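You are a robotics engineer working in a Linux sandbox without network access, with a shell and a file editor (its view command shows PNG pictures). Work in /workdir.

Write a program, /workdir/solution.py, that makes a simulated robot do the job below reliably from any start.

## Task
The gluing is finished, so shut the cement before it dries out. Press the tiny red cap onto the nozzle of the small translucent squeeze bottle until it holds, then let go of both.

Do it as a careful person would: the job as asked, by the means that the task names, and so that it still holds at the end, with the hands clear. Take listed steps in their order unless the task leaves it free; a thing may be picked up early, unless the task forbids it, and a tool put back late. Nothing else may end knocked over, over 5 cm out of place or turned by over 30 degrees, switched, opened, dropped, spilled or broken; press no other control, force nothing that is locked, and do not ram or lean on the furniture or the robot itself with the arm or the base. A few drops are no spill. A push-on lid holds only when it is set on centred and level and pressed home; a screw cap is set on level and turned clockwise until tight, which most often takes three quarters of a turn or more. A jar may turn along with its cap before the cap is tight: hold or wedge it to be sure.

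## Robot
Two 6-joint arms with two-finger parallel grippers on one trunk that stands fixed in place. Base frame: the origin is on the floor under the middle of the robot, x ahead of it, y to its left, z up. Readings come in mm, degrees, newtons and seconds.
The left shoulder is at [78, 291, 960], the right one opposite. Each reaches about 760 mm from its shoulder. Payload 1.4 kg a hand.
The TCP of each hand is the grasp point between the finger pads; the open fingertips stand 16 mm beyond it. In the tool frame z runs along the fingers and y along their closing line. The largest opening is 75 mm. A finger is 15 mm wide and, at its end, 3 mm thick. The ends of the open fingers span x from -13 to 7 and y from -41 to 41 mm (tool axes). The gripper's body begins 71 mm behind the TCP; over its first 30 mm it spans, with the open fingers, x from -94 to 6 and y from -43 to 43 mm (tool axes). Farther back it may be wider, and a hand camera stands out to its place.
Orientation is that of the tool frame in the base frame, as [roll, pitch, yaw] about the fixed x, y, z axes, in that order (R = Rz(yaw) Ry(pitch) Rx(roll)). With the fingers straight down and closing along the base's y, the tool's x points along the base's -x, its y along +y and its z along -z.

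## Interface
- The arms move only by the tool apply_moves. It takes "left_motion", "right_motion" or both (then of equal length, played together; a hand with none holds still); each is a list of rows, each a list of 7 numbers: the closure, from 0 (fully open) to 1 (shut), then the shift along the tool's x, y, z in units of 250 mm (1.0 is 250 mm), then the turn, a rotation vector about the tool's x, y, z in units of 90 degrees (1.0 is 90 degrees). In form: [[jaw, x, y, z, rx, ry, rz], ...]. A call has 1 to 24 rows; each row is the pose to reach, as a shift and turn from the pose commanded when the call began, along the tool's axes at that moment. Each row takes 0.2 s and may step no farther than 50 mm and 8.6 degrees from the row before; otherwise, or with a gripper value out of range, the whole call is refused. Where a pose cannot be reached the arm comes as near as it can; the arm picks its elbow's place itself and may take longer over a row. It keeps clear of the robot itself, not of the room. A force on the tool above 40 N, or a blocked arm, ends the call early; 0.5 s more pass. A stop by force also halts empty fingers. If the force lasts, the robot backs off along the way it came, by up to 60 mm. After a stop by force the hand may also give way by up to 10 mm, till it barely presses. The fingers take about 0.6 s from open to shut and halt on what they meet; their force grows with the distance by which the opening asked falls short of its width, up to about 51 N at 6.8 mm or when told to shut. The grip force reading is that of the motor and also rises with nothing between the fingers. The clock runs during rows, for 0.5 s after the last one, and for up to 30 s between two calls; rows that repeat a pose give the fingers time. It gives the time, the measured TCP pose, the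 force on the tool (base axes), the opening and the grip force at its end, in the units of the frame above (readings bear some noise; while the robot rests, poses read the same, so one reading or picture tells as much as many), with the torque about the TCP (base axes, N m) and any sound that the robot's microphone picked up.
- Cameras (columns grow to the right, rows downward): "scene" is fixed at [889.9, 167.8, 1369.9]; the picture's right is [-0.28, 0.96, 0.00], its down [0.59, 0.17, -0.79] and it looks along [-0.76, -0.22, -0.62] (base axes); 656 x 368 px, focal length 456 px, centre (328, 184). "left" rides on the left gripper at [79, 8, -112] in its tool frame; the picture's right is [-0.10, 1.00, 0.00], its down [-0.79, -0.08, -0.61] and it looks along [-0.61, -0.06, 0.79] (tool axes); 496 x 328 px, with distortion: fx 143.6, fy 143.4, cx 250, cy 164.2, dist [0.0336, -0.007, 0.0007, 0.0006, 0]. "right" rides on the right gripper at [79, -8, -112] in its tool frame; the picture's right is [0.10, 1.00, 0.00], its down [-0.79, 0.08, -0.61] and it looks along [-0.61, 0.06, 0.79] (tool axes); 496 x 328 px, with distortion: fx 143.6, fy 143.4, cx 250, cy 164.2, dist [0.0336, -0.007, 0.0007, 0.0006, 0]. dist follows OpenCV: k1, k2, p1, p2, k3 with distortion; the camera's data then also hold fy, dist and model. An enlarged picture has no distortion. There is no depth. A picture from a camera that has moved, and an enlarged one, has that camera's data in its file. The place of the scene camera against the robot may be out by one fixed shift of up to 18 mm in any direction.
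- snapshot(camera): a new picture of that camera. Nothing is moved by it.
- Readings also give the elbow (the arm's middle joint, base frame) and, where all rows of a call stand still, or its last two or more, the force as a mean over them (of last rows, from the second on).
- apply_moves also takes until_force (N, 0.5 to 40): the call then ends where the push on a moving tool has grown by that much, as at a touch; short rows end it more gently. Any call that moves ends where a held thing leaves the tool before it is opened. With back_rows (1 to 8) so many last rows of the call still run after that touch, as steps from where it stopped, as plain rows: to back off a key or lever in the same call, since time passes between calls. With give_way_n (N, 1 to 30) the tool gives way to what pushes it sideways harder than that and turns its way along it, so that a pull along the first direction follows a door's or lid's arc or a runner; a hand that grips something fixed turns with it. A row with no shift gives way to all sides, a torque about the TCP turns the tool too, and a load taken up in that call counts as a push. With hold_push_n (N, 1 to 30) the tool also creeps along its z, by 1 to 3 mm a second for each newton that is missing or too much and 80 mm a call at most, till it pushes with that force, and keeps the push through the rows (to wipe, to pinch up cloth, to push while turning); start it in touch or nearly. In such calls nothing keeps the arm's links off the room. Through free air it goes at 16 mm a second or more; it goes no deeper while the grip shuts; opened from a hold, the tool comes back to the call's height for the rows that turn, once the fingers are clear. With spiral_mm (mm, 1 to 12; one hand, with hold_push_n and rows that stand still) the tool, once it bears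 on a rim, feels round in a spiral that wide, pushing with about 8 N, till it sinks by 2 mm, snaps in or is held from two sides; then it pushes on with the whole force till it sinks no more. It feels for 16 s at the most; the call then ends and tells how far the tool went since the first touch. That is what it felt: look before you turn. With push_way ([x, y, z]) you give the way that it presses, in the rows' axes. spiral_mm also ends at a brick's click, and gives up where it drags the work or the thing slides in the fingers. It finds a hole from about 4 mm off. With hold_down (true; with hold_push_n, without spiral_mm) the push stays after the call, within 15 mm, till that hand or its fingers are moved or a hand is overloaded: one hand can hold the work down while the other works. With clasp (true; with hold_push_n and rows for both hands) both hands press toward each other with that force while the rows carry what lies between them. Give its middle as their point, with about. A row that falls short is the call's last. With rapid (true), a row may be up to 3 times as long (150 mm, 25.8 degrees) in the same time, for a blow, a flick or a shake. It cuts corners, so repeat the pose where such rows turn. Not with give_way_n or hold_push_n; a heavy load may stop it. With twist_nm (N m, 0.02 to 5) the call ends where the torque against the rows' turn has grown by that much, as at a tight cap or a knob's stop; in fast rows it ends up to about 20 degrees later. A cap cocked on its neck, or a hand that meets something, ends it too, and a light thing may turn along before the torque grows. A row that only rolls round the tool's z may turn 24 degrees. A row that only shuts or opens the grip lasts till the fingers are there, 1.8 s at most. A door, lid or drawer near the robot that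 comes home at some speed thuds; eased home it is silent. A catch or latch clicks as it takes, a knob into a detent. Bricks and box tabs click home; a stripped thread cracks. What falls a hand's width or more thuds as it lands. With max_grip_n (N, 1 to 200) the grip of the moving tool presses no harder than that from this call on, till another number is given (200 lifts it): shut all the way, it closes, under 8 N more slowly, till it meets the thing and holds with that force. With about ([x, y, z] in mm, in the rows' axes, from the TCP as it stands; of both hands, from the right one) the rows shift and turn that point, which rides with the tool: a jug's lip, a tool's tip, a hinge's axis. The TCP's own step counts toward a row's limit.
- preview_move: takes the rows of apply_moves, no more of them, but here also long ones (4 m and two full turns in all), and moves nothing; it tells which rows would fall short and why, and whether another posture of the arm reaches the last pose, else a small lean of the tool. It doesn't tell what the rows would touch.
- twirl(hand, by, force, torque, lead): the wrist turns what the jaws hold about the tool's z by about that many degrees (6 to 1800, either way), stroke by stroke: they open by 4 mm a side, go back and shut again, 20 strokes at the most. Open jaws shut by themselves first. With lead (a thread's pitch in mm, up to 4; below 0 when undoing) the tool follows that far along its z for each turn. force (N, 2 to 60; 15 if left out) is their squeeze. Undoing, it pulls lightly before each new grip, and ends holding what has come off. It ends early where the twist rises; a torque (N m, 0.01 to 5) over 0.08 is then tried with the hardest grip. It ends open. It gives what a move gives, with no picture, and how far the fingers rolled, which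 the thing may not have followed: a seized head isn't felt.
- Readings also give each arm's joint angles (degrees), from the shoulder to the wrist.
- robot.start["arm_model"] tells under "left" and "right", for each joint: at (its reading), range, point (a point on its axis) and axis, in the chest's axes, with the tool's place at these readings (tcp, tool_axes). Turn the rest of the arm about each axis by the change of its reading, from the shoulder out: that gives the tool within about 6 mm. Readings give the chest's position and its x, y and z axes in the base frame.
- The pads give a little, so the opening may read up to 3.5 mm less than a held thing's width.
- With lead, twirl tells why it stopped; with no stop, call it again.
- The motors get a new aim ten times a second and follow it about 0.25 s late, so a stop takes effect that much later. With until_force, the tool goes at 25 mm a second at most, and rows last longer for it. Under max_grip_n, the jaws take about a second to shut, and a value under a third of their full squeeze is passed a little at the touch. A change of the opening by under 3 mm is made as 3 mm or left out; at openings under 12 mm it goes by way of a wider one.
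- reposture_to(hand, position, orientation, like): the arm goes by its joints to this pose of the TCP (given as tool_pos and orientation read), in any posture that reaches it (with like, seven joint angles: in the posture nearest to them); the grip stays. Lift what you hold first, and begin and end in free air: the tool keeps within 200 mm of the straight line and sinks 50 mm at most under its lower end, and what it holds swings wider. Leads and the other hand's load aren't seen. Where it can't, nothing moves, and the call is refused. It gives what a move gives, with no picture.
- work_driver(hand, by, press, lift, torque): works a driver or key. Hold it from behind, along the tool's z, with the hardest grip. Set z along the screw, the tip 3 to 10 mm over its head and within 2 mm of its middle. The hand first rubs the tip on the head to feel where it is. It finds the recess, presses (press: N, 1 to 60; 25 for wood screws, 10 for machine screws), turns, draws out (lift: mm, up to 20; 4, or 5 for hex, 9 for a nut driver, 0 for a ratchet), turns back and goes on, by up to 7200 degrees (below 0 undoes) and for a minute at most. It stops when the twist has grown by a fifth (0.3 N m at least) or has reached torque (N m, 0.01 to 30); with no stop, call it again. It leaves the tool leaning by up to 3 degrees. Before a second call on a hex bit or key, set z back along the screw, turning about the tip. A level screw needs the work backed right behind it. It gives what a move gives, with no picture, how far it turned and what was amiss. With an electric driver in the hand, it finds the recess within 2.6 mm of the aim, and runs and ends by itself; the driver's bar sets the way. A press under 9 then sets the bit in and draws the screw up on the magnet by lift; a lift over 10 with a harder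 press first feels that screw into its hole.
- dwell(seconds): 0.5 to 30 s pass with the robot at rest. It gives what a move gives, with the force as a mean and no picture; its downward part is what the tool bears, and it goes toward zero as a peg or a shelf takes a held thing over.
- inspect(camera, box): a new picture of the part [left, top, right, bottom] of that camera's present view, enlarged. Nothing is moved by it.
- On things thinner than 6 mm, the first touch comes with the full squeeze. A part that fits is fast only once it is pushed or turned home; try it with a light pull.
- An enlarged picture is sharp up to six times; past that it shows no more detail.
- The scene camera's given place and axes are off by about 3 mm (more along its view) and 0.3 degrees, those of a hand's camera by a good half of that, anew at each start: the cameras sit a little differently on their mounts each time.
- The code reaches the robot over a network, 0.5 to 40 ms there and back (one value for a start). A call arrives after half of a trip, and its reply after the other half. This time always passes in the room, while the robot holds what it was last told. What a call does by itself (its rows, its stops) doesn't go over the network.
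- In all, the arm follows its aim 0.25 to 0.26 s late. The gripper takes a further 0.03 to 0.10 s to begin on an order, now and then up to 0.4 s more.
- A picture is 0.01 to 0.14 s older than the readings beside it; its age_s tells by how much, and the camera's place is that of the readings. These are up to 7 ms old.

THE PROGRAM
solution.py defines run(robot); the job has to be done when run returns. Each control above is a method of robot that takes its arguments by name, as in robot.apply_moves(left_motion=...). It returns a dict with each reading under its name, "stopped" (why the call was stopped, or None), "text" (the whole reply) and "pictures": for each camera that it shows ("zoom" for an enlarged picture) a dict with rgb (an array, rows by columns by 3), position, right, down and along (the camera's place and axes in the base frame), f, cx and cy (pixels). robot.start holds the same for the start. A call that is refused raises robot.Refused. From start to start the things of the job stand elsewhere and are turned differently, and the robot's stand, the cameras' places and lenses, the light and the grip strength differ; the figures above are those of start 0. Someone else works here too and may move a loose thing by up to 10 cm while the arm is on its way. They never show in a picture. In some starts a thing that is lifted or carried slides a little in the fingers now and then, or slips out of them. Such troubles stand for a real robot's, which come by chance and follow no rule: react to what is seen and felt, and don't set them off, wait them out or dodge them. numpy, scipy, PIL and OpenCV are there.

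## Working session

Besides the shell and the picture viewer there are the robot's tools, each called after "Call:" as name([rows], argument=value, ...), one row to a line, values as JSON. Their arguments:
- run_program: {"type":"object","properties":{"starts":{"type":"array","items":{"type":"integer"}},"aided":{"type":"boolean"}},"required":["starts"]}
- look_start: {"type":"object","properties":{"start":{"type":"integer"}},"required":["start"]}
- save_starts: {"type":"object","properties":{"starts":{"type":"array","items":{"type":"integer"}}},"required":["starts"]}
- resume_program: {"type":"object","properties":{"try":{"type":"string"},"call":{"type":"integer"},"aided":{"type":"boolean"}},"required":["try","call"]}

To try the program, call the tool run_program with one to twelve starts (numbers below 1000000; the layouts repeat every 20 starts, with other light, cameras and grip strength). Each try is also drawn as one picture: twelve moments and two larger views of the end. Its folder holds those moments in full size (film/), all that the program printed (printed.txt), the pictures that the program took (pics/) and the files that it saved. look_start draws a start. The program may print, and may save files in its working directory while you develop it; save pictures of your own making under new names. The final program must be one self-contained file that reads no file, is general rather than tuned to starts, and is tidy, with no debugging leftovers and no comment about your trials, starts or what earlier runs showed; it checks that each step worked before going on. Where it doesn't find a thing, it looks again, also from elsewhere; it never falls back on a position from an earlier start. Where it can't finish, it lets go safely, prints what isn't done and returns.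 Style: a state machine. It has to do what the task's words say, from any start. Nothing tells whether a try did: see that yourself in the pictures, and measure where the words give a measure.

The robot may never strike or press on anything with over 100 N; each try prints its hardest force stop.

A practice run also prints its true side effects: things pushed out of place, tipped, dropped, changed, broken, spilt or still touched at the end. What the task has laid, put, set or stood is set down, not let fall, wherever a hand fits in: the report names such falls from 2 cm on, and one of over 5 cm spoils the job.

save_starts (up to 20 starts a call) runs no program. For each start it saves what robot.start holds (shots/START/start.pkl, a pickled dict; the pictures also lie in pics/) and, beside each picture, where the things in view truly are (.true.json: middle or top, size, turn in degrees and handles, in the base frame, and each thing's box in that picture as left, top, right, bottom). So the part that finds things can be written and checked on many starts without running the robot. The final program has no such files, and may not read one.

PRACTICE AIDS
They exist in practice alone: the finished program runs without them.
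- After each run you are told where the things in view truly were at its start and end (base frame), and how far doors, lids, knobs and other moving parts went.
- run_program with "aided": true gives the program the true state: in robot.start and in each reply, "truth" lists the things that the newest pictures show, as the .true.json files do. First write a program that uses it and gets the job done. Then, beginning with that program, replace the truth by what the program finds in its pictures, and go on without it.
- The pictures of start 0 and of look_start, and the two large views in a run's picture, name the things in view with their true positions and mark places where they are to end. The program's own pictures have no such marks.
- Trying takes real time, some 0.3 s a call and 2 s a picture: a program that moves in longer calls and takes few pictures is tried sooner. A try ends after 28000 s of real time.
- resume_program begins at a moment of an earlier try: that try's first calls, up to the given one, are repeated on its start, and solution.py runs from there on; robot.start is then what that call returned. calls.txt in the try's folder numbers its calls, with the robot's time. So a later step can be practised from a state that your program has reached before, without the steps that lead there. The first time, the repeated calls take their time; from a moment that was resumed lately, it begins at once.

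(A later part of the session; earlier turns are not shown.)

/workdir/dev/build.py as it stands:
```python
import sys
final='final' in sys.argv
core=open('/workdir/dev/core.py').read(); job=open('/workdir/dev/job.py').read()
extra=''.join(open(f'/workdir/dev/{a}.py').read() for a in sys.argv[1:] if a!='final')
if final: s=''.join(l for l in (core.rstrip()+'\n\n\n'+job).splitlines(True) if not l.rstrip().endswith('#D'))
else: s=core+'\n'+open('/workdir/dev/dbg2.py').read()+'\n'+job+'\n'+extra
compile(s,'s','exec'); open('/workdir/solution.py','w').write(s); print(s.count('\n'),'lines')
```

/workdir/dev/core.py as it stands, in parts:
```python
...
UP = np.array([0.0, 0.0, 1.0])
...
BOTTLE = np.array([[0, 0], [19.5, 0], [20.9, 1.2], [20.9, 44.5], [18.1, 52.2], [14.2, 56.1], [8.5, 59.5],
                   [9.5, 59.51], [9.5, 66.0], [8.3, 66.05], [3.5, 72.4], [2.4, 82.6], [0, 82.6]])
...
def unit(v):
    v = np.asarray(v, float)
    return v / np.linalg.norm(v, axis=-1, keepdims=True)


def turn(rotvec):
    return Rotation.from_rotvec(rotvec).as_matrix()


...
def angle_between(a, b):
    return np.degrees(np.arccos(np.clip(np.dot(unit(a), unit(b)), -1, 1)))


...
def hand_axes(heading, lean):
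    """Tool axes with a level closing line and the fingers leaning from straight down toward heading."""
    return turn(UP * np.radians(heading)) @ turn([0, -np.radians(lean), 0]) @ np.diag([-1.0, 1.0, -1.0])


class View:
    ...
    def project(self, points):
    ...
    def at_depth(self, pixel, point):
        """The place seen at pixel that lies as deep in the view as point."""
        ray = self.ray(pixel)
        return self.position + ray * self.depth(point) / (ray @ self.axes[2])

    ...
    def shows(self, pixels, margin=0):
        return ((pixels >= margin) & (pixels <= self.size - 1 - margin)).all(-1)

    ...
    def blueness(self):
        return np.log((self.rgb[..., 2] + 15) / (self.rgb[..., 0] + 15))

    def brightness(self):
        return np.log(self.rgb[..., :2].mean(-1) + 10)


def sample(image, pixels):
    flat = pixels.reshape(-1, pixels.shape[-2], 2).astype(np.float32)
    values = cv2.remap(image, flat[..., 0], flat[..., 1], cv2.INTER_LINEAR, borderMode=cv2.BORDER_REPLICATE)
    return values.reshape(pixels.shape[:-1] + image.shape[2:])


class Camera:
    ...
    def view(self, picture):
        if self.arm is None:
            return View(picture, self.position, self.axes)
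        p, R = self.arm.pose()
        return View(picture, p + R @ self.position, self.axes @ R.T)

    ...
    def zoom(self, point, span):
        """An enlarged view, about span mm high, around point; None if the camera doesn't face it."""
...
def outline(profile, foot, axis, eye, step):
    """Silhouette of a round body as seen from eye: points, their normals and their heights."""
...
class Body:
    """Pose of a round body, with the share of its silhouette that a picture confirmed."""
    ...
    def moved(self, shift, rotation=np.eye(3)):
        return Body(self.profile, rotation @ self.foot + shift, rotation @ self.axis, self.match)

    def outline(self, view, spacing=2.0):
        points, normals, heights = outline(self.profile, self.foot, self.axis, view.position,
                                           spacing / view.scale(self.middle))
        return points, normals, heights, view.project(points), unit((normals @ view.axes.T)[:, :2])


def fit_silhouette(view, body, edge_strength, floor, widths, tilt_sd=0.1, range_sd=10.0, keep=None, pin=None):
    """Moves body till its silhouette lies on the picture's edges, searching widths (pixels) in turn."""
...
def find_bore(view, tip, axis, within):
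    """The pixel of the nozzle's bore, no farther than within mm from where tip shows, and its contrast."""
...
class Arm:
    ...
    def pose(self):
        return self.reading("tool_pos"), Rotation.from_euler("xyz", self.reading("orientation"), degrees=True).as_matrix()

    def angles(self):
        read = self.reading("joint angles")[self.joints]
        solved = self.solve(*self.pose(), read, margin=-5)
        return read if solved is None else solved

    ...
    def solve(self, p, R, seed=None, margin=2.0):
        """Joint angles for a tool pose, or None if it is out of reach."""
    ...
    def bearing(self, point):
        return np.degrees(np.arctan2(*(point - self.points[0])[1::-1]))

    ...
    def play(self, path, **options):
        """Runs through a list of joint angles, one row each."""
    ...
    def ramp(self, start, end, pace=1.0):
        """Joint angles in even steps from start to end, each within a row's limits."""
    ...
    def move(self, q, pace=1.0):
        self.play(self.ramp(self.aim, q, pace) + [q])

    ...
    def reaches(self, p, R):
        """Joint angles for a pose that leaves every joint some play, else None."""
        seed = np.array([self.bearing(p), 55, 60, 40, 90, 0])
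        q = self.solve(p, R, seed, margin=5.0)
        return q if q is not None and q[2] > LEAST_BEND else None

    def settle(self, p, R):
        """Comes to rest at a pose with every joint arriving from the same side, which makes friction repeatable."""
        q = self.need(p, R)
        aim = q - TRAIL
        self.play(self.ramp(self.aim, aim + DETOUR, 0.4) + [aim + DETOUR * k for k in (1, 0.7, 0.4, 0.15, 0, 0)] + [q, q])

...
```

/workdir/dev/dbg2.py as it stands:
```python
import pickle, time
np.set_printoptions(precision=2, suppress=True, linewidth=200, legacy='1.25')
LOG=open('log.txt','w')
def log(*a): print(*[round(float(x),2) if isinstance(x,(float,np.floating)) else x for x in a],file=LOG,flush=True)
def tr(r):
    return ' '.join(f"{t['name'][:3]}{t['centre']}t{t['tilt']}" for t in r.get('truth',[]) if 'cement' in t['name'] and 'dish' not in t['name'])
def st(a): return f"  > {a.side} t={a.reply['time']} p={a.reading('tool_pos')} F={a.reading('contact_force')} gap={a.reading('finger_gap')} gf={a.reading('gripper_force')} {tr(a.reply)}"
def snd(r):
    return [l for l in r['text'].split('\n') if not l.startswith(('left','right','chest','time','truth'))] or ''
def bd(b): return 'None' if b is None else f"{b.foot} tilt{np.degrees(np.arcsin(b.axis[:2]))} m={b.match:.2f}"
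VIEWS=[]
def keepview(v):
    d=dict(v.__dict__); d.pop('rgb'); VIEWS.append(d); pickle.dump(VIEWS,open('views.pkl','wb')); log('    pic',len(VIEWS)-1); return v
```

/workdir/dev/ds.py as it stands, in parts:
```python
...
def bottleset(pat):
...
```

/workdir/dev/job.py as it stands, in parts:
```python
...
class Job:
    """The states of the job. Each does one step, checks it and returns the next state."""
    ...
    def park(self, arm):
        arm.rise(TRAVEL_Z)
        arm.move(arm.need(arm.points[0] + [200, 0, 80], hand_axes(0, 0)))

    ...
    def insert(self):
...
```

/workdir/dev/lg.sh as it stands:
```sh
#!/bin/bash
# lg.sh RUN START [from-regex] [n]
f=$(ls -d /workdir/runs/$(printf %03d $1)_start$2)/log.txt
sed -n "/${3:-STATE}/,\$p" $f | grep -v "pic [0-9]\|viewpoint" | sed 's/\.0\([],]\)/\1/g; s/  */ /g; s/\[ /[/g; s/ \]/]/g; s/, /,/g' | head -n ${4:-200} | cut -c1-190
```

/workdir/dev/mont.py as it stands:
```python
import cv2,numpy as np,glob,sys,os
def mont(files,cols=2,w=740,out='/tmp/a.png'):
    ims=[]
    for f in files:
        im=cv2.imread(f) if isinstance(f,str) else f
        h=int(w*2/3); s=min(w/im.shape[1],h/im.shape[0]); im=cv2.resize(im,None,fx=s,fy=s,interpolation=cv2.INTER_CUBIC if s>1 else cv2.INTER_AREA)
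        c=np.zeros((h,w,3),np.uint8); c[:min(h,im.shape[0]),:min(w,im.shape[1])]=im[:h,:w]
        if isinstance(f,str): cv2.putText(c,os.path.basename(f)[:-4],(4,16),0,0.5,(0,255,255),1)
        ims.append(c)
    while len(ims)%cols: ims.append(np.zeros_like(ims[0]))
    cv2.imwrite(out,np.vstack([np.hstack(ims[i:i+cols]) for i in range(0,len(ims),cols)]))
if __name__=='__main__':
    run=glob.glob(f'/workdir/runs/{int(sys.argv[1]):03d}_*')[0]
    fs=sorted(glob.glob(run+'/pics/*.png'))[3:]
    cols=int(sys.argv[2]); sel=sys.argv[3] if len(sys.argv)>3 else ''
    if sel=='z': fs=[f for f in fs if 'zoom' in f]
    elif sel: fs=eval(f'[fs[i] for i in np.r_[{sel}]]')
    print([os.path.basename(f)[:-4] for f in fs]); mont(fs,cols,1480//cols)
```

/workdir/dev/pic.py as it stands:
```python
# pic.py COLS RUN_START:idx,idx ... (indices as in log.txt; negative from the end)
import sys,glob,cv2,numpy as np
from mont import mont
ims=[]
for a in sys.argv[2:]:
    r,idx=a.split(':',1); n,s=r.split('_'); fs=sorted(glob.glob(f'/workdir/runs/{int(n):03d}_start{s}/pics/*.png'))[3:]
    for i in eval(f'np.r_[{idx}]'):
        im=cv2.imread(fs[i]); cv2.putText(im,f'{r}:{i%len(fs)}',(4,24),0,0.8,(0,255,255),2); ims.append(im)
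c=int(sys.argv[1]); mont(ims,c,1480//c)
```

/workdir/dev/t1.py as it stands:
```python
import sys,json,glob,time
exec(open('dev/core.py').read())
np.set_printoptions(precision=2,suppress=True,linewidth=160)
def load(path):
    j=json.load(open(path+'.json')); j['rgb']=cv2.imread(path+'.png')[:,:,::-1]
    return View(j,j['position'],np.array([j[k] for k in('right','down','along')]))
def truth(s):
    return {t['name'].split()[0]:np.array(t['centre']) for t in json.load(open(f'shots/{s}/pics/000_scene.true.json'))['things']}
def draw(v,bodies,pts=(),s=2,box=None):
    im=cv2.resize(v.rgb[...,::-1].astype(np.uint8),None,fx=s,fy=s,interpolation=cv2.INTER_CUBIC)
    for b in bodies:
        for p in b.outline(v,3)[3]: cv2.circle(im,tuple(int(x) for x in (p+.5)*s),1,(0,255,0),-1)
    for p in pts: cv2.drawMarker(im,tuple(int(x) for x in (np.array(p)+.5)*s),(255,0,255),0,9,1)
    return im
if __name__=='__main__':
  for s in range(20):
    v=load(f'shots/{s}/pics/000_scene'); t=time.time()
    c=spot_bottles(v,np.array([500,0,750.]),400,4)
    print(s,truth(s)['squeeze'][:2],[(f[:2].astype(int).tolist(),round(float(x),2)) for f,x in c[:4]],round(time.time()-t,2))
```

```bash
cd /workdir; cat > dev/n1.py <<'EOF'
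def spot_outline(view, body, within):
    """The body shifted across the view, by up to within mm, to where the picture's edges best run along its outline."""
    scale = view.scale(body.middle)
    tensor = 0
    for channel in (view.brightness(), 2 * view.blueness()):
        down, right = np.gradient(cv2.GaussianBlur(channel, (0, 0), max(0.8, 0.5 * scale)) * scale)
        tensor = tensor + np.stack([right ** 2 - down ** 2, 2 * right * down, right ** 2 + down ** 2], -1)
    tensor = cv2.GaussianBlur(tensor, (0, 0), 0.7 * scale)
    direction = tensor[..., :2] / (tensor[..., 2:] + EPS ** 2)
    ticks = np.arange(-within, within + 0.1, 1.0) * scale
    shifts = np.stack(np.meshgrid(ticks, ticks), -1).reshape(-1, 1, 2)
    sight, best = body.middle - view.position, Body(body.profile, body.foot, body.axis, -1)
    for farther in (-0.08, 0, 0.08):
        for roll in (-0.06, 0, 0.06):
            axis = turn(unit(sight) * roll) @ body.axis
            trial = Body(body.profile, body.middle + farther * sight - axis * body.profile[-1, 1] / 2, axis)
            pixels, across = trial.outline(view, 3 * scale)[3:]
            wanted = np.c_[across[:, 0] ** 2 - across[:, 1] ** 2, 2 * across.prod(1)]
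            score = ((sample(direction, pixels + shifts) * wanted).sum(-1) * view.shows(pixels + shifts)).mean(1)
            if score.max() > best.match:
                best = trial.moved(view.at_depth(view.project(trial.middle) + shifts[score.argmax(), 0], trial.middle) - trial.middle)
                best.match = score.max()
    return best
EPS=0.012
def fit_bottle(view, bottle, widths=(8, 5, 3, 2, 2), **options):
    blue, bright = view.blueness(), view.brightness()

    def edge_strength(pixels, heights):
        tint = gaussian_filter1d(sample(blue, pixels), 2.0, axis=1, order=1)
        shade = gaussian_filter1d(sample(bright, pixels), 1.6, axis=1, order=1)
        return np.hypot(shade, 3 * np.minimum(tint, 0))

    return fit_silhouette(view, bottle, edge_strength, FLOOR, widths, **options)
FLOOR=0.006
EOF
cat > dev/t3.py <<'EOF'
exec(open('dev/ds.py').read()); old=fit_bottle; exec(open('dev/n1.py').read())
sys.path.insert(0,'dev'); from mont import mont
S=bottleset('runs/01[67]*')+bottleset('runs/020*'); ims=[]; rng=np.random.default_rng(0)
for name,cam,v,foot in S:
    t=time.time(); g=Body(BOTTLE,foot+np.r_[rng.uniform(-10,10,2),0]); s=spot_outline(v,g,35)
    sc=v.scale(s.middle)
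    b=fit_bottle(v,s,np.maximum(np.array([3,2.5,1.5,1,.7])*sc,2),range_sd=15); bore,c=find_bore(v,b.top,b.axis,3)
    o=old(v,s,(10,8,5,3,2,2),range_sd=15)
    off=np.linalg.norm(bore-v.project(b.top))/sc
    flag=b.match<.7 or s.match<.35 or (off>1.3 and cam!='scene')
    if flag or '-v' in sys.argv: print(name,cam,'sc%.1f spot %.2f fit %.2f old %.2f c %.2f off %.1f tilt %.1f'%(sc,s.match,b.match,o.match,c,off,angle_between(b.axis,UP)),b.foot-foot,'%.1fs'%(time.time()-t))
    if flag:
        im=draw(v,[b],[bore]); cv2.putText(im,name,(4,44),0,1.6,(0,255,255),3); ims.append(im)
if ims: mont(ims[:16],4,370)
EOF
python3 dev/t3.py -v | awk 'NR%3==0' ; python3 dev/t3.py
```

```text
16_0:14 right sc2.2 spot 0.93 fit 0.96 old 0.96 c 0.67 off 0.5 tilt 3.4 [ 7.28  7.23 10.86] 0.4s
16_0:17 right sc2.5 spot 0.91 fit 0.99 old 0.97 c 0.58 off 0.5 tilt 3.4 [ 6.17  7.47 10.24] 0.4s
16_2:12 right sc2.3 spot 0.80 fit 0.91 old 0.87 c 0.50 off 0.8 tilt 1.1 [-0.46 -0.6  -0.89] 0.4s
16_2:15 right sc2.4 spot 0.83 fit 0.89 old 0.87 c 0.50 off 0.8 tilt 0.9 [ 1.06 -2.29 -0.36] 0.4s
17_10:12 right sc2.3 spot 0.87 fit 0.85 old 0.86 c 0.46 off 1.0 tilt 5.5 [-9.38 22.6  10.85] 0.4s
17_10:15 right sc2.4 spot 0.84 fit 0.88 old 0.88 c 0.41 off 1.0 tilt 5.7 [-8.47 20.02 10.46] 0.4s
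17_11:11 right sc2.3 spot 0.85 fit 0.92 old 0.92 c 0.66 off 0.8 tilt 2.5 [  7.58 -10.77  -2.94] 0.4s
17_12:1 scene sc2.6 spot 0.91 fit 0.94 old 0.93 c 0.77 off 0.4 tilt 0.6 [-0.02 -6.51  8.16] 0.4s
17_13:11 right sc1.7 spot 0.78 fit 0.90 old 0.91 c 0.32 off 1.1 tilt 4.4 [-6.25 -0.56 -5.84] 0.4s
17_13:14 left sc1.4 spot 0.74 fit 0.87 old 0.89 c 0.14 off 3.1 tilt 2.5 [-1.94  1.42 -4.53] 0.4s
17_15:1 scene sc2.5 spot 0.91 fit 0.90 old 0.86 c 0.79 off 0.1 tilt 0.9 [-0.49 -9.13  4.84] 0.4s
17_3:1 scene sc2.6 spot 0.93 fit 0.90 old 0.92 c 0.76 off 0.5 tilt 0.2 [-3.63 10.72 -3.1 ] 0.4s
17_4:12 right sc2.2 spot 0.87 fit 0.92 old 0.72 c 0.54 off 0.7 tilt 4.1 [-0.43 15.7  11.25] 0.3s
17_4:15 left sc1.5 spot 0.80 fit 0.90 old 0.76 c 0.04 off 0.3 tilt 3.2 [ -6.2    9.79 -14.42] 0.3s
17_5:1 scene sc2.6 spot 0.87 fit 0.94 old 0.92 c 0.80 off 0.6 tilt 0.3 [ 0.41 -3.07 -3.7 ] 0.4s
17_5:13 left sc1.5 spot 0.79 fit 0.93 old 0.94 c 0.43 off 0.6 tilt 5.8 [ 12.43 -11.27  15.59] 0.3s
17_6:11 right sc1.6 spot 0.82 fit 0.91 old 0.84 c 0.39 off 1.0 tilt 1.5 [3.76 7.18 5.78] 0.4s
17_6:14 left sc1.6 spot 0.84 fit 0.94 old 0.94 c 0.34 off 0.4 tilt 7.1 [  5.02 -15.67  20.58] 0.4s
17_7:12 right sc1.6 spot 0.89 fit 0.94 old 0.94 c 0.31 off 1.0 tilt 1.0 [-1.1  -4.6  -1.96] 0.4s
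17_7:15 left sc1.5 spot 0.83 fit 0.96 old 0.90 c 0.09 off 2.2 tilt 4.8 [ 7.   -9.96 13.58] 0.4s
17_7:32 right sc2.6 spot 0.92 fit 0.95 old 0.94 c 0.28 off 0.6 tilt 0.1 [ 2.12 -6.11 -1.46] 0.4s
17_8:13 right sc2.3 spot 0.65 fit 0.83 old 0.77 c 0.12 off 0.8 tilt 4.9 [11.33  9.68 21.75] 0.4s
17_8:16 left sc1.6 spot 0.75 fit 0.91 old 0.83 c 0.10 off 0.9 tilt 3.1 [ 8.95 -6.59 14.31] 0.4s
17_9:12 left sc1.6 spot 0.81 fit 0.90 old 0.88 c 0.19 off 1.3 tilt 3.5 [  3.95 -10.7    9.63] 0.4s
17_9:15 left sc2.4 spot 0.77 fit 0.90 old 0.94 c 0.22 off 0.6 tilt 4.2 [  2.11 -10.81  10.36] 0.4s
20_13:11 right sc2.3 spot 0.83 fit 0.91 old 0.90 c 0.32 off 0.6 tilt 3.4 [-5.47 -2.81 -2.96] 0.4s
20_13:14 left sc1.5 spot 0.72 fit 0.89 old 0.88 c 0.10 off 0.5 tilt 2.6 [-1.8   2.21 -5.87] 0.4s
20_2:10 right sc1.7 spot 0.87 fit 0.91 old 0.92 c 0.69 off 0.8 tilt 1.2 [ 0.02 -0.76 -0.66] 0.4s
20_2:13 left sc1.5 spot 0.76 fit 0.92 old 0.86 c 0.10 off 0.6 tilt 5.3 [  5.66 -13.8   18.84] 0.4s
20_5:12 right sc1.6 spot 0.87 fit 0.98 old 0.96 c 0.70 off 0.7 tilt 3.5 [-3.16 13.93  7.36] 0.4s
20_5:15 right sc2.4 spot 0.87 fit 0.97 old 0.97 c 0.59 off 0.6 tilt 3.7 [-3.17 11.96  7.59] 0.4s
20_6:11 right sc2.2 spot 0.83 fit 0.93 old 0.87 c 0.52 off 0.8 tilt 1.9 [5.22 4.68 7.07] 0.4s
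17_10:13 left sc1.8 spot 0.80 fit 0.92 old 0.89 c 0.09 off 3.8 tilt 3.6 [ -9.68 -12.3   10.23] 0.4s
17_13:14 left sc1.4 spot 0.74 fit 0.87 old 0.89 c 0.14 off 3.1 tilt 2.5 [-1.94  1.42 -4.53] 0.4s
17_15:13 right sc1.5 spot 0.61 fit 0.79 old 0.81 c 0.15 off 2.7 tilt 2.9 [33.72  9.3  22.83] 0.4s
17_7:14 left sc1.4 spot 0.84 fit 0.91 old 0.94 c 0.02 off 3.5 tilt 4.1 [ 7.22 -9.11 11.93] 0.4s
17_7:15 left sc1.5 spot 0.83 fit 0.96 old 0.90 c 0.09 off 2.2 tilt 4.8 [ 7.   -9.96 13.58] 0.4s
17_8:12 right sc1.6 spot 0.55 fit 0.60 old 0.78 c 0.18 off 1.6 tilt 3.6 [ 7.24  7.71 21.86] 0.4s
```

View /tmp/a.png

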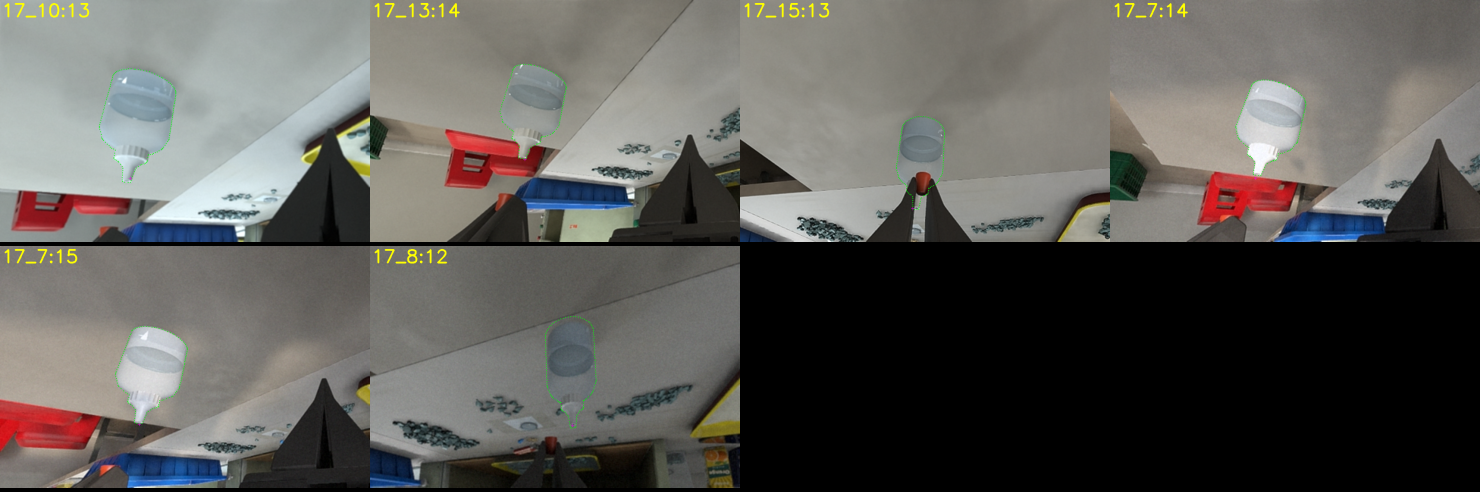

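```bash
cd /workdir; dev/lg.sh 17 15 "STATE plan" 60; echo =====; dev/lg.sh 17 12 "STATE grasp" 40; cat runs/017_start15/calls.txt | tail -8
```

```text
STATE plan
plan (5.084740924119105,0,40.72964767766706,28,20,19.345777227642685)
STATE approach
 > left t=2.5 p=[258.3 301.9 1000.] F=[-1. -1.5 -1.2] gap=0.0 gf=43.1 squ[530,-102,791]t0 red[608,-85,756]t0 
 > right t=4.4 p=[447.2 -152.5 914.6] F=[-0.9 1.4 2.] gap=75.2 gf=0.0 squ[530,-102,791]t0 red[608,-85,756]t0 
fingers [0.62 -0.29 1.06]
 > right t=5.9 p=[569.8 -105.9 893.2] F=[-10.8 -3.6 -1.3] gap=24.4 gf=0.1 squ[530,-102,791]t0 red[608,-85,756]t0 
 cap right [605.18 -92.58 739.27] tilt[1.76 0.79] m=1.00
STATE grasp
 > right t=7.9 p=[601.6 -94.7 801.8] F=[-6.3 -1.9 -0.2] gap=24.4 gf=0.1 squ[530,-102,791]t0 red[608,-85,756]t0 
 cap right [609.79 -90.34 743.57] tilt[2.69 1.32] m=1.00
 > right t=10.4 p=[610.4 -90.2 779.1] F=[0.9 1. -0.2] gap=24.4 gf=0.0 squ[530,-102,791]t0 red[608,-85,756]t0 
 cap right [611.42 -89.34 744.17] tilt[2.75 1.51] m=1.00
grasp 16 [-0.04 -0.36 -15.93] [-0.76 -0.83 -0.55]
 > right t=13.0 p=[611.5 -90.2 768.9] F=[-13.8 -3.7 2.] gap=24.4 gf=0.1 squ[530,-102,791]t0 red[608,-85,756]t0 
 cap right [612.05 -88.32 743.43] tilt[2.5 1.44] m=1.00
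grasp 0 [0.21 0.75 -6.46] [-1.76 -1.09 -6.28]
 > right t=15.3 p=[610.2 -89.4 760.3] F=[-2.4 -0.8 2.1] gap=24.4 gf=0.3 squ[530,-102,791]t0 red[608,-85,756]t0 
 cap right [612.05 -87.57 743.06] tilt[2.89 1.59] m=0.93
grasp 0 [1.14 0.03 1.76] [-0.93 -1.11 -4.14]
 > right t=17.7 p=[609.2 -88.7 760.7] F=[0.9 1.1 1.5] gap=24.4 gf=0.1 squ[530,-102,791]t0 red[608,-85,756]t0 
 cap right [612.09 -87.68 743.25] tilt[3.5 2.05] m=0.98
grasp 0 [1.46 -1.28 1.55] [0.95 -1.05 -2.78]
 > right t=20.0 p=[614.3 -88.7 764.4] F=[-1.7 -0.2 0.2] gap=24.4 gf=0.0 squ[530,-102,791]t0 red[608,-85,756]t0 
 cap right [612.71 -87.99 743.55] tilt[2.88 1.58] m=0.99
grasp 0 [-2.21 1.36 -1.85] [-2.2 -1.11 -4.93]
 > right t=21.8 p=[613.1 -89. 763.2] F=[-2.6 -0.5 0.1] gap=7.2 gf=30.4 squ[530,-102,791]t0 red[608,-86,759]t2 
 > right t=23.0 p=[609.4 -90.4 775.5] F=[-6.1 -1.4 -2.1] gap=7.2 gf=30.8 squ[530,-102,791]t0 red[604,-87,771]t3 
hold [7.42 0.08 15.3] [-3.19 -1.3 -2.68] 2.09 [609.31 -89.88 758.5] tilt[6.53 1.25] m=0.84
STATE carry
 > right t=25.0 p=[594.9 -95.9 887.3] F=[-3.1 -0.7 0.] gap=7.2 gf=30.8 squ[530,-102,791]t0 red[588,-93,882]t2 
capping pose extra 0 32.63
 > right t=26.9 p=[508.1 -117. 873.] F=[-2.5 -2.8 -3.7] gap=7.2 gf=30.9 squ[530,-102,791]t0 red[479,-125,841]t3 
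hold [7.5 0.09 15.14] [0.08 0.01 -0.16] 0.32 [509.37 -116.88 856.15] tilt[1.92 0.42] m=0.85
 bottle right 0.79 [563.93 -92.68 772.92] tilt[-3.31 -1.24] m=0.81 0.18 [0.79 0.38]
capping pose extra 0 35.16
 > right t=28.4 p=[555.1 -95.7 899.7] F=[-6.1 -2.7 -0.9] gap=7.2 gf=31.0 squ[530,-102,791]t0 red[554,-92,898]t7 
 bottle right 0.31 [564.22 -113.52 753.56] tilt[-2.24 2.88] m=0.11 0.0 [1.27 -2.24]
=====
STATE grasp
 > right t=7.3 p=[565.9 -120.9 802.] F=[-5. -3.4 0.8] gap=24.4 gf=0.0 squ[466,8,791]t0 red[573,-120,756]t0 
 cap right [571.87 -119.5 745.67] tilt[3.06 -1.84] m=1.00
 > right t=9.9 p=[571. -120.7 782.7] F=[0.2 -0.2 1.7] gap=24.4 gf=0.1 squ[466,8,791]t0 red[573,-120,756]t0 
 cap right [572.83 -122.6 746.54] tilt[2.53 -2.08] m=1.00
grasp 16 [-2. -4.15 -17.36] [-0.9 -1.19 -2.26]
 > right t=12.3 p=[569.5 -125. 766.] F=[0. -0.3 -0.2] gap=24.4 gf=0.0 squ[466,8,791]t0 red[573,-120,756]t0 
 cap right [574.57 -122.57 746.06] tilt[2.04 -2.26] m=1.00
grasp 0 [2.45 -0.34 -1.13] [-0.19 -0.68 -2.91]
 > right t=14.6 p=[572.2 -124.7 764.3] F=[-1.3 0.5 -0.2] gap=24.4 gf=0.0 squ[466,8,791]t0 red[573,-120,756]t0 
 cap right [574.04 -122.92 746.35] tilt[1.78 -2.45] m=1.00
grasp 0 [-0.86 0.22 0.86] [-0.52 -0.42 -2.34]
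 > right t=16.4 p=[572.2 -124.6 764.3] F=[-1.5 -0.1 0.6] gap=7.0 gf=31.3 squ[466,8,791]t0 red[573,-120,757]t2 
 > right t=17.5 p=[566.4 -126.7 777.3] F=[-1.2 0.9 -2.5] gap=7.0 gf=30.9 squ[466,8,791]t0 red[566,-123,769]t3 
hold [8.11 -0.16 16.08] [-0.12 -0.45 -0.07] 2.83 [567.91 -125.49 759.39] tilt[2.54 0.73] m=0.80
STATE carry
 > right t=19.5 p=[569.3 -125.9 878.9] F=[0. -0.1 -1.4] gap=7.0 gf=31.0 squ[466,8,791]t0 red[569,-122,870]t2 
capping pose extra 0 35.26
 > right t=21.8 p=[450.3 -5.2 883.9] F=[4.6 2.5 -0.7] gap=7.0 gf=30.8 squ[466,8,791]t0 red[451,-1,875]t1 
hold [8.14 -0.16 16.12] [0.04 -0. 0.04] 0.72 [451.92 -3.31 866.01] tilt[1.03 -0.35] m=0.80
 bottle right 1.0 [460.72 9.81 746.51] tilt[3.9 -0.97] m=0.89 0.57 [0.1 -0.97]
capping pose extra 0 34.14
 > right t=23.7 p=[462.3 4.7 877.5] F=[0.9 0.4 0.] gap=0.0 gf=40.6 squ[466,8,791]t0 ['heard: thud,thud','stopped in row 3 (right hand): the held thing left the tool; the commanded pose is no
22 23.0 s apply_moves
23 23.0 s inspect
24 25.0 s apply_moves
25 26.9 s apply_moves
26 27.0 s inspect
27 27.0 s inspect
28 28.4 s apply_moves
29 28.4 s inspect
```

```bash
cd /workdir; cat > dev/x4.py <<'EOF'
def run(robot):
    job=Job(robot); arm=job.worker
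    job.park(job.watcher); arm.gap=7
    P=np.array([597,-95.9,890.]); R=hand_axes(40.7,28); q0=arm.solve(P,R,np.array([20,55,60,40,90,0.])); 
    P1=np.array([520,-112,890.]); R1=hand_axes(arm.bearing(P1),32.6); q1=arm.reaches(P1,R1)
    log('RES',q0,q1)
    for pace in (0.6,0.6,0.3):
        arm.move(q0); arm.play([q0]*4)
        n=len(arm.ramp(arm.aim,q1,pace)); arm.move(q1,pace); log('RES rows',n,st(arm))
        for i in range(5):
            r=robot.snapshot(camera='right'); log('RES',r['time'],r['right_tool_pos'],r['right_joint angles'],r['pictures']['right'].get('age_s')); time.sleep(0.08)
    log('RES',r['text'])
EOF
python3 dev/build.py x4
```

```text
913 lines
```

Call:
run_program(starts=[15])

```text
start 15: the program crashed; ended at 8 s after 5 calls; force stops 0; side effects: none; picture: runs/023_start15/film.png
truly, at the start (base frame, mm): squeeze bottle of plastic cement middle [530.0, -102.0, 791.0], turned 80.0 degrees; red cap of the cement bottle middle [608.0, -85.0, 756.0], turned -45.0 degrees; square yellow-rimmed tray middle [504.0, 310.0, 760.0], turned -42.0 degrees
truly, at the end (base frame, mm): squeeze bottle of plastic cement middle [530.0, -102.0, 791.0], turned 80.0 degrees; red cap of the cement bottle middle [608.0, -85.0, 756.0], turned -45.0 degrees; square yellow-rimmed tray middle [504.0, 310.0, 760.0], turned -42.0 degrees; clear cement dish middle [797.0, 30.0, 753.0], turned -45.0 degrees; sponge middle [375.0, 658.0, 769.0]
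Traceback (most recent call last):
  File "solution.py", line 912, in run
    r=robot.snapshot(camera='right'); log('RES',r['time'],r['right_tool_pos'],r['right_joint angles'],r['pictures']['right'].get('age_s')); time.sleep(0.08)
                                                ~^^^^^^^^
KeyError: 'time'
```

```bash
cd /workdir; grep "^RES" runs/021_start15/log.txt | sed 's/  */ /g; s/,//g'
```

```text
grep: runs/021_start15/log.txt: No such file or directory
```

```bash
cd /workdir; grep "^RES" runs/023_start15/log.txt | sed 's/  */ /g; s/,//g'; python3 - <<'EOF'
s=open('dev/x4.py').read()
s=s.replace("log('RES',r['time'],r['right_tool_pos'],r['right_joint angles'],r['pictures']['right'].get('age_s'))","log('RES',{k:v for k,v in r['pictures']['right'].items() if k in ('position','along','age_s')})")
open('dev/x4.py','w').write(s)
EOF
python3 dev/build.py x4; cat > dev/last.sh <<'EOF'
ls /workdir/runs | tail -1 | cut -c1-3
EOF
chmod +x dev/last.sh
```

```text
RES [ 19.41 63.99 28.79 60.86 80.19 -18.99] [22.25 32.36 86.76 28.27 90. -0. ]
RES rows 6 > right t=8.1 p=[ 514.2 -116.1 875.2] F=[ 0.9 -1.3 -2.3] gap=7.2 gf=0.0 
913 lines
```

Call:
run_program(starts=[15])

```text
start 15: the program ran to its end; ended at 20 s after 25 calls; force stops 0; side effects: none; picture: runs/024_start15/film.png
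truly, at the start (base frame, mm): squeeze bottle of plastic cement middle [530.0, -102.0, 791.0], turned 80.0 degrees; red cap of the cement bottle middle [608.0, -85.0, 756.0], turned -45.0 degrees; square yellow-rimmed tray middle [504.0, 310.0, 760.0], turned -42.0 degrees
truly, at the end (base frame, mm): squeeze bottle of plastic cement middle [530.0, -102.0, 791.0], turned 80.0 degrees; red cap of the cement bottle middle [608.0, -85.0, 756.0], turned -45.0 degrees; clear cement dish middle [797.0, 30.0, 753.0], turned -45.0 degrees; square yellow-rimmed tray middle [504.0, 310.0, 760.0], turned -42.0 degrees; sponge middle [375.0, 658.0, 769.0]
```

```bash
cd /workdir; grep -A3 "^RES" runs/$(dev/last.sh)_start15/log.txt | grep -v "^  >\|^--" | sed 's/  */ /g; s/,//g' | cut -c1-200
```

```text
RES [ 19.41 63.99 28.79 60.86 80.19 -18.99] [22.25 32.36 86.76 28.27 90. -0. ]
RES rows 6 > right t=8.1 p=[ 512.8 -116.3 871.5] F=[-1.6 -1.5 -3.8] gap=7.2 gf=0.1 
RES {'position': array([ 399.3 -171.6 928.4]) 'along': array([ 0.83 0.41 -0.38]) 'age_s': 0.045}
RES {'position': array([ 399.3 -171.6 928.7]) 'along': array([ 0.83 0.41 -0.38]) 'age_s': 0.021}
RES {'position': array([ 400.3 -170.8 929.5]) 'along': array([ 0.83 0.41 -0.37]) 'age_s': 0.045}
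RES {'position': array([ 400.6 -170.7 929.8]) 'along': array([ 0.83 0.41 -0.37]) 'age_s': 0.044}
RES {'position': array([ 400.4 -170.8 929.7]) 'along': array([ 0.83 0.41 -0.37]) 'age_s': 0.044}
RES rows 6 > right t=13.2 p=[ 512.5 -116.1 873.1] F=[-3.9 -1.4 -3.3] gap=7.2 gf=0.1 
RES {'position': array([ 398.7 -170.4 929.7]) 'along': array([ 0.83 0.41 -0.37]) 'age_s': 0.018}
RES {'position': array([ 399.  -170.3 929.9]) 'along': array([ 0.83 0.41 -0.37]) 'age_s': 0.051}
RES {'position': array([ 399.4 -170.5 930.6]) 'along': array([ 0.83 0.41 -0.37]) 'age_s': 0.051}
RES {'position': array([ 399.5 -170.5 930.6]) 'along': array([ 0.83 0.41 -0.37]) 'age_s': 0.051}
RES {'position': array([ 399.4 -170.5 930.5]) 'along': array([ 0.83 0.41 -0.37]) 'age_s': 0.05}
RES rows 11 > right t=19.2 p=[ 510.9 -115.3 873.2] F=[-2.5 -2. -3.4] gap=7.2 gf=0.0 
RES {'position': array([ 398.  -170.1 931.1]) 'along': array([ 0.83 0.41 -0.38]) 'age_s': 0.042}
RES {'position': array([ 398.6 -170.3 931.4]) 'along': array([ 0.83 0.41 -0.38]) 'age_s': 0.032}
RES {'position': array([ 400.1 -169.4 932.7]) 'along': array([ 0.83 0.41 -0.37]) 'age_s': 0.031}
RES {'position': array([ 400.6 -169.4 933.4]) 'along': array([ 0.83 0.41 -0.37]) 'age_s': 0.021}
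RES {'position': array([ 400.6 -169.4 933.4]) 'along': array([ 0.83 0.41 -0.37]) 'age_s': 0.021}
RES taken
```

```bash
cd /workdir; python3 - <<'EOF'
import re,glob,numpy as np
for f in sorted(glob.glob('runs/01[67]*/log.txt')):
    out=[];state=''
    for l in open(f):
        if l.startswith('STATE'): state=l.split()[1]
        m=re.match(r'  > (\w+) t=\S+ p=\[(.*?)\] F.* gap=(\S+) .*red\[(.*?)\]t(\d+)',l)
        if m and 5<float(m.group(3))<9 and state in('grasp','carry','align'):
            p=np.array(m.group(2).split(),float); c=np.array(eval(m.group(4)))
            out.append(f"{state[0]}{np.round(c-p).astype(int).tolist()}".replace(' ',''))
    print(f[5:16],*out[:8])
EOF
```

```text
016_start0/ g[2,-6,-17] g[1,-6,-18] c[2,-6,-18] c[2,-7,-18] c[0,-4,-20] a[1,-4,-19] a[2,-5,-19] a[2,-5,-19]
016_start2/ g[-1,1,-11] g[-1,0,-12] c[-1,2,-12] c[0,1,-12] c[-1,1,-11] a[-2,3,-11] a[-1,3,-11]
017_start10 g[2,0,-18] g[2,-1,-18] c[3,0,-19] c[8,-7,-19] c[8,-7,-19] a[6,-7,-23] a[6,-7,-24] a[7,-6,-24]
017_start11 g[0,5,-6] g[0,6,-7] c[0,6,-8] c[-3,8,-7] c[-4,9,-8] a[-3,9,-7] a[-4,8,-8]
017_start12 g[1,5,-7] g[0,4,-8] c[0,4,-9] c[1,4,-9]
017_start13 g[-2,4,-7] g[-3,4,-8] c[-3,4,-8] c[-1,3,-6] c[-2,6,-6] a[-2,5,-6] a[-2,5,-7] a[-2,5,-7]
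017_start15 g[-5,3,-4] g[-5,3,-4] c[-7,3,-5] c[-29,-8,-32] c[-1,4,-2]
017_start3/
017_start4/ g[2,-4,-20] g[1,-4,-20] c[1,-4,-20] c[4,-8,-20] c[5,-7,-21] a[3,-5,-21]
017_start5/ g[4,-1,-16] g[3,-2,-17] c[3,-1,-18] c[6,-5,-18] c[7,-5,-18] a[6,-4,-18] a[6,-3,-17] a[6,-3,-18]
017_start6/ g[1,-3,-16] g[1,-3,-17] c[0,-3,-17] c[1,-5,-17] c[0,-2,-18] a[1,-3,-17] a[0,-3,-17] a[1,-2,-17]
017_start7/ g[-1,7,-7] g[-1,7,-8] c[-1,7,-8] c[0,6,-7] c[0,6,-5] a[-1,7,-5] a[-1,8,-5] a[-1,8,-6]
017_start8/ g[5,-3,-27] g[4,-2,-29] c[4,-2,-29] c[0,-8,-32] c[7,-4,-31] a[6,-2,-29] a[6,-2,-29] a[6,-2,-29]
017_start9/ g[8,3,-25] g[6,4,-26] c[7,3,-26] c[4,1,-22] c[7,2,-23] a[7,0,-22]
```

```bash
cd /workdir; cat > dev/x4.py <<'EOF'
def run(robot):
    job=Job(robot); arm=job.worker
    job.park(job.watcher); arm.gap=40
    P=np.array([597,-95.9,890.]); R=hand_axes(40.7,28); q0=arm.solve(P,R,np.array([20,55,60,40,90,0.])); 
    P1=np.array([520,-112,890.]); R1=hand_axes(arm.bearing(P1),32.6); q1=arm.reaches(P1,R1)
    g=Body(BOTTLE,[530,-102,750.])
    def look(tag):
        v=arm.camera.zoom(g.middle,190); b=fit_bottle(v,spot_outline(v,g,50),(5,4,3,2,2)); log('RES',tag,arm.pose()[0],arm.angles()-arm.aim,b.foot-g.foot,bd(b))
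    for pace in (0.6,0.6,0.25):
        arm.move(q0); arm.play([q0]*4); look('q0')
        arm.move(q1,pace); look('q1')
        arm.play([q1]*4); look('rest')
        arm.settle(P1,R1); look('settled')
EOF
python3 dev/build.py n1 x4
```

```text
948 lines
```

Call:
run_program(starts=[15])

```text
start 15: the program ran to its end; ended at 35 s after 28 calls; force stops 0; side effects: none; picture: runs/025_start15/film.png
truly, at the start (base frame, mm): squeeze bottle of plastic cement middle [530.0, -102.0, 791.0], turned 80.0 degrees; red cap of the cement bottle middle [608.0, -85.0, 756.0], turned -45.0 degrees; square yellow-rimmed tray middle [504.0, 310.0, 760.0], turned -42.0 degrees
truly, at the end (base frame, mm): squeeze bottle of plastic cement middle [530.0, -102.0, 791.0], turned 80.0 degrees; red cap of the cement bottle middle [608.0, -85.0, 756.0], turned -45.0 degrees; cone peg middle [729.0, -42.0, 752.0], turned -165.0 degrees; cone peg middle [732.0, -17.0, 752.0], turned -25.0 degrees; cone peg middle [743.0, -33.0, 752.0], turned -155.0 degrees; cone peg middle [747.0, -48.0, 752.0], turned 15.0 degrees; cone peg middle [752.0, -65.0, 752.0], turned 115.0 degrees; cone peg middle [742.0, -6.0, 752.0], turned 55.0 degrees; cone peg middle [757.0, -28.0, 752.0], turned 35.0 degrees; cone peg middle [761.0, -44.0, 752.0], turned 70.0 degrees; cone peg middle [759.0, -7.0, 752.0], turned -75.0 degrees; cone peg middle [775.0, -55.0, 752.0], turned -95.0 degrees; plain-headed moulding middle [723.0, 55.0, 754.0], turned -20.0 degrees; cone peg middle [769.0, -20.0, 752.0], turned 155.0 degrees; small moulding middle [701.0, 111.0, 752.0], turned 5.0 degrees; clear cement dish middle [797.0, 30.0, 753.0], turned -45.0 degrees
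```

```bash
cd /workdir; grep "^RES" runs/$(dev/last.sh)_start15/log.txt | sed 's/  */ /g; s/,//g' | cut -c1-200
```

```text
RES q0 [594.3 -95.4 886.6] [ 0.2 0.3 -0.03 0.49 0.29 0.32] [ 1.94 -6.89 -1.44] [ 531.94 -108.89 748.56] tilt[3.12 1.59] m=0.89
RES q1 [ 512. -117.1 872.9] [-0.28 0.7 2.18 -0.77 -0.37 -0.46] [33.68 8.44 22.09] [563.68 -93.56 772.09] tilt[-1.77 -0.15] m=0.86
RES rest [ 515.6 -115.6 877.2] [-0.23 0.78 1.23 -0.51 -0.2 -0.33] [-3. -7.28 -9.42] [ 527. -109.28 740.58] tilt[3.71 1.79] m=0.86
RES settled [ 519.8 -113.2 890.6] [-0.05 -0.02 -0.19 0.41 0.2 -0. ] [-3.14 -9.44 -9.69] [ 526.86 -111.44 740.31] tilt[3.69 1.91] m=0.84
RES q0 [597. -93. 888.8] [ 0.29 0.98 -1.66 0.73 0.2 0.52] [-10.53 -6.05 -38.73] [ 519.47 -108.05 711.27] tilt[-2.17 2.77] m=0.76
RES q1 [ 517.3 -114.3 880.1] [-0.22 0.58 1.08 -0.76 -0.4 -0.48] [47.57 14.45 36.12] [577.57 -87.55 786.12] tilt[-3.35 -0.75] m=0.87
RES rest [ 518.6 -113.8 882.5] [-0.22 0.58 0.59 -0.47 -0.4 -0.49] [-3.11 -7.33 -9.79] [ 526.89 -109.33 740.21] tilt[4.05 2.15] m=0.82
RES settled [ 520.9 -111. 891.2] [ 0.12 0.05 -0.28 0.04 0.19 0.14] [ -2.8 -10.01 -9.62] [ 527.2 -112.01 740.38] tilt[3.72 1.97] m=0.83
RES q0 [592.4 -95.9 876.4] [ 0.18 0.08 2.55 -1.08 0.17 0.27] [ 4.09 -2.43 -1.69] [ 534.09 -104.43 748.31] tilt[-1.51 -4.72] m=0.68
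RES q1 [ 519.7 -113.1 884.6] [-0.14 0.8 -0.3 0.3 -0.21 -0.33] [-3.41 -7.83 -9.44] [ 526.59 -109.83 740.56] tilt[3.43 1.93] m=0.83
RES rest [ 519.6 -113. 884.6] [-0.13 0.79 -0.28 0.29 -0.2 -0.32] [-3.31 -7.75 -9.88] [ 526.69 -109.75 740.12] tilt[3.93 2.12] m=0.84
RES settled [ 519.8 -111.8 889.7] [ 0.03 0.15 -0.25 0.3 -0.01 -0.02] [-3.18 -9.44 -9.77] [ 526.82 -111.44 740.23] tilt[3.74 1.98] m=0.84
```

```bash
cd /workdir; python3 dev/pic.py 4 25_15:0:12; cat runs/025_start15/pics/*zoom*.json | grep -o '"age_s": [0-9.]*' | tr '\n' ' '; grep "> right" runs/025_start15/log.txt | cut -c1-80
```

```text
"age_s": 0.039 "age_s": 0.02 "age_s": 0.033 "age_s": 0.024 "age_s": 0.041 "age_s": 0.032 "age_s": 0.045 "age_s": 0.046 "age_s": 0.049 "age_s": 0.021 "age_s": 0.027 "age_s": 0.042   > right t=4.9 p=[592.3 -95.8 888. ] F=[7.8 4.3 2.6] gap=40.0 gf=0.0   
  > right t=6.2 p=[594.3 -95.4 886.6] F=[7.1 1.9 2.2] gap=40.0 gf=0.1   
  > right t=8.7 p=[ 512.  -117.1  872.9] F=[-3.2 -2.4 -5.5] gap=40.0 gf=0.1   
  > right t=10.6 p=[ 515.6 -115.6  877.2] F=[-2.  -0.6 -2.8] gap=40.0 gf=0.0   
  > right t=13.4 p=[ 519.8 -113.2  890.6] F=[-3.9 -1.  -0.2] gap=40.0 gf=0.1   
  > right t=15.3 p=[591.7 -94.7 884.5] F=[ 0.4  0.3 -0.3] gap=40.0 gf=0.1   
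  > right t=16.6 p=[597.  -93.  888.8] F=[6.6 3.2 2. ] gap=40.0 gf=0.0   
  > right t=19.0 p=[ 517.3 -114.3  880.1] F=[-3.9 -1.8 -3.4] gap=40.0 gf=0.1   
  > right t=20.9 p=[ 518.6 -113.8  882.5] F=[-3.9 -3.2 -3.6] gap=40.0 gf=0.0   
  > right t=23.7 p=[ 520.9 -111.   891.2] F=[1.7 0.8 0.6] gap=40.0 gf=0.1   
  > right t=25.5 p=[590.3 -96.3 874.4] F=[13.7  4.1  1.5] gap=40.0 gf=0.0   
  > right t=26.8 p=[592.4 -95.9 876.4] F=[12.8  4.7  0.3] gap=40.0 gf=0.0   
  > right t=30.6 p=[ 519.7 -113.1  884.6] F=[4.3 2.1 0.7] gap=40.0 gf=0.1   
  > right t=32.4 p=[ 519.6 -113.   884.6] F=[4.4 1.5 0.3] gap=40.0 gf=0.0   
  > right t=35.2 p=[ 519.8 -111.8  889.7] F=[-0.8 -0.3 -0.8] gap=40.0 gf=0.1   
```

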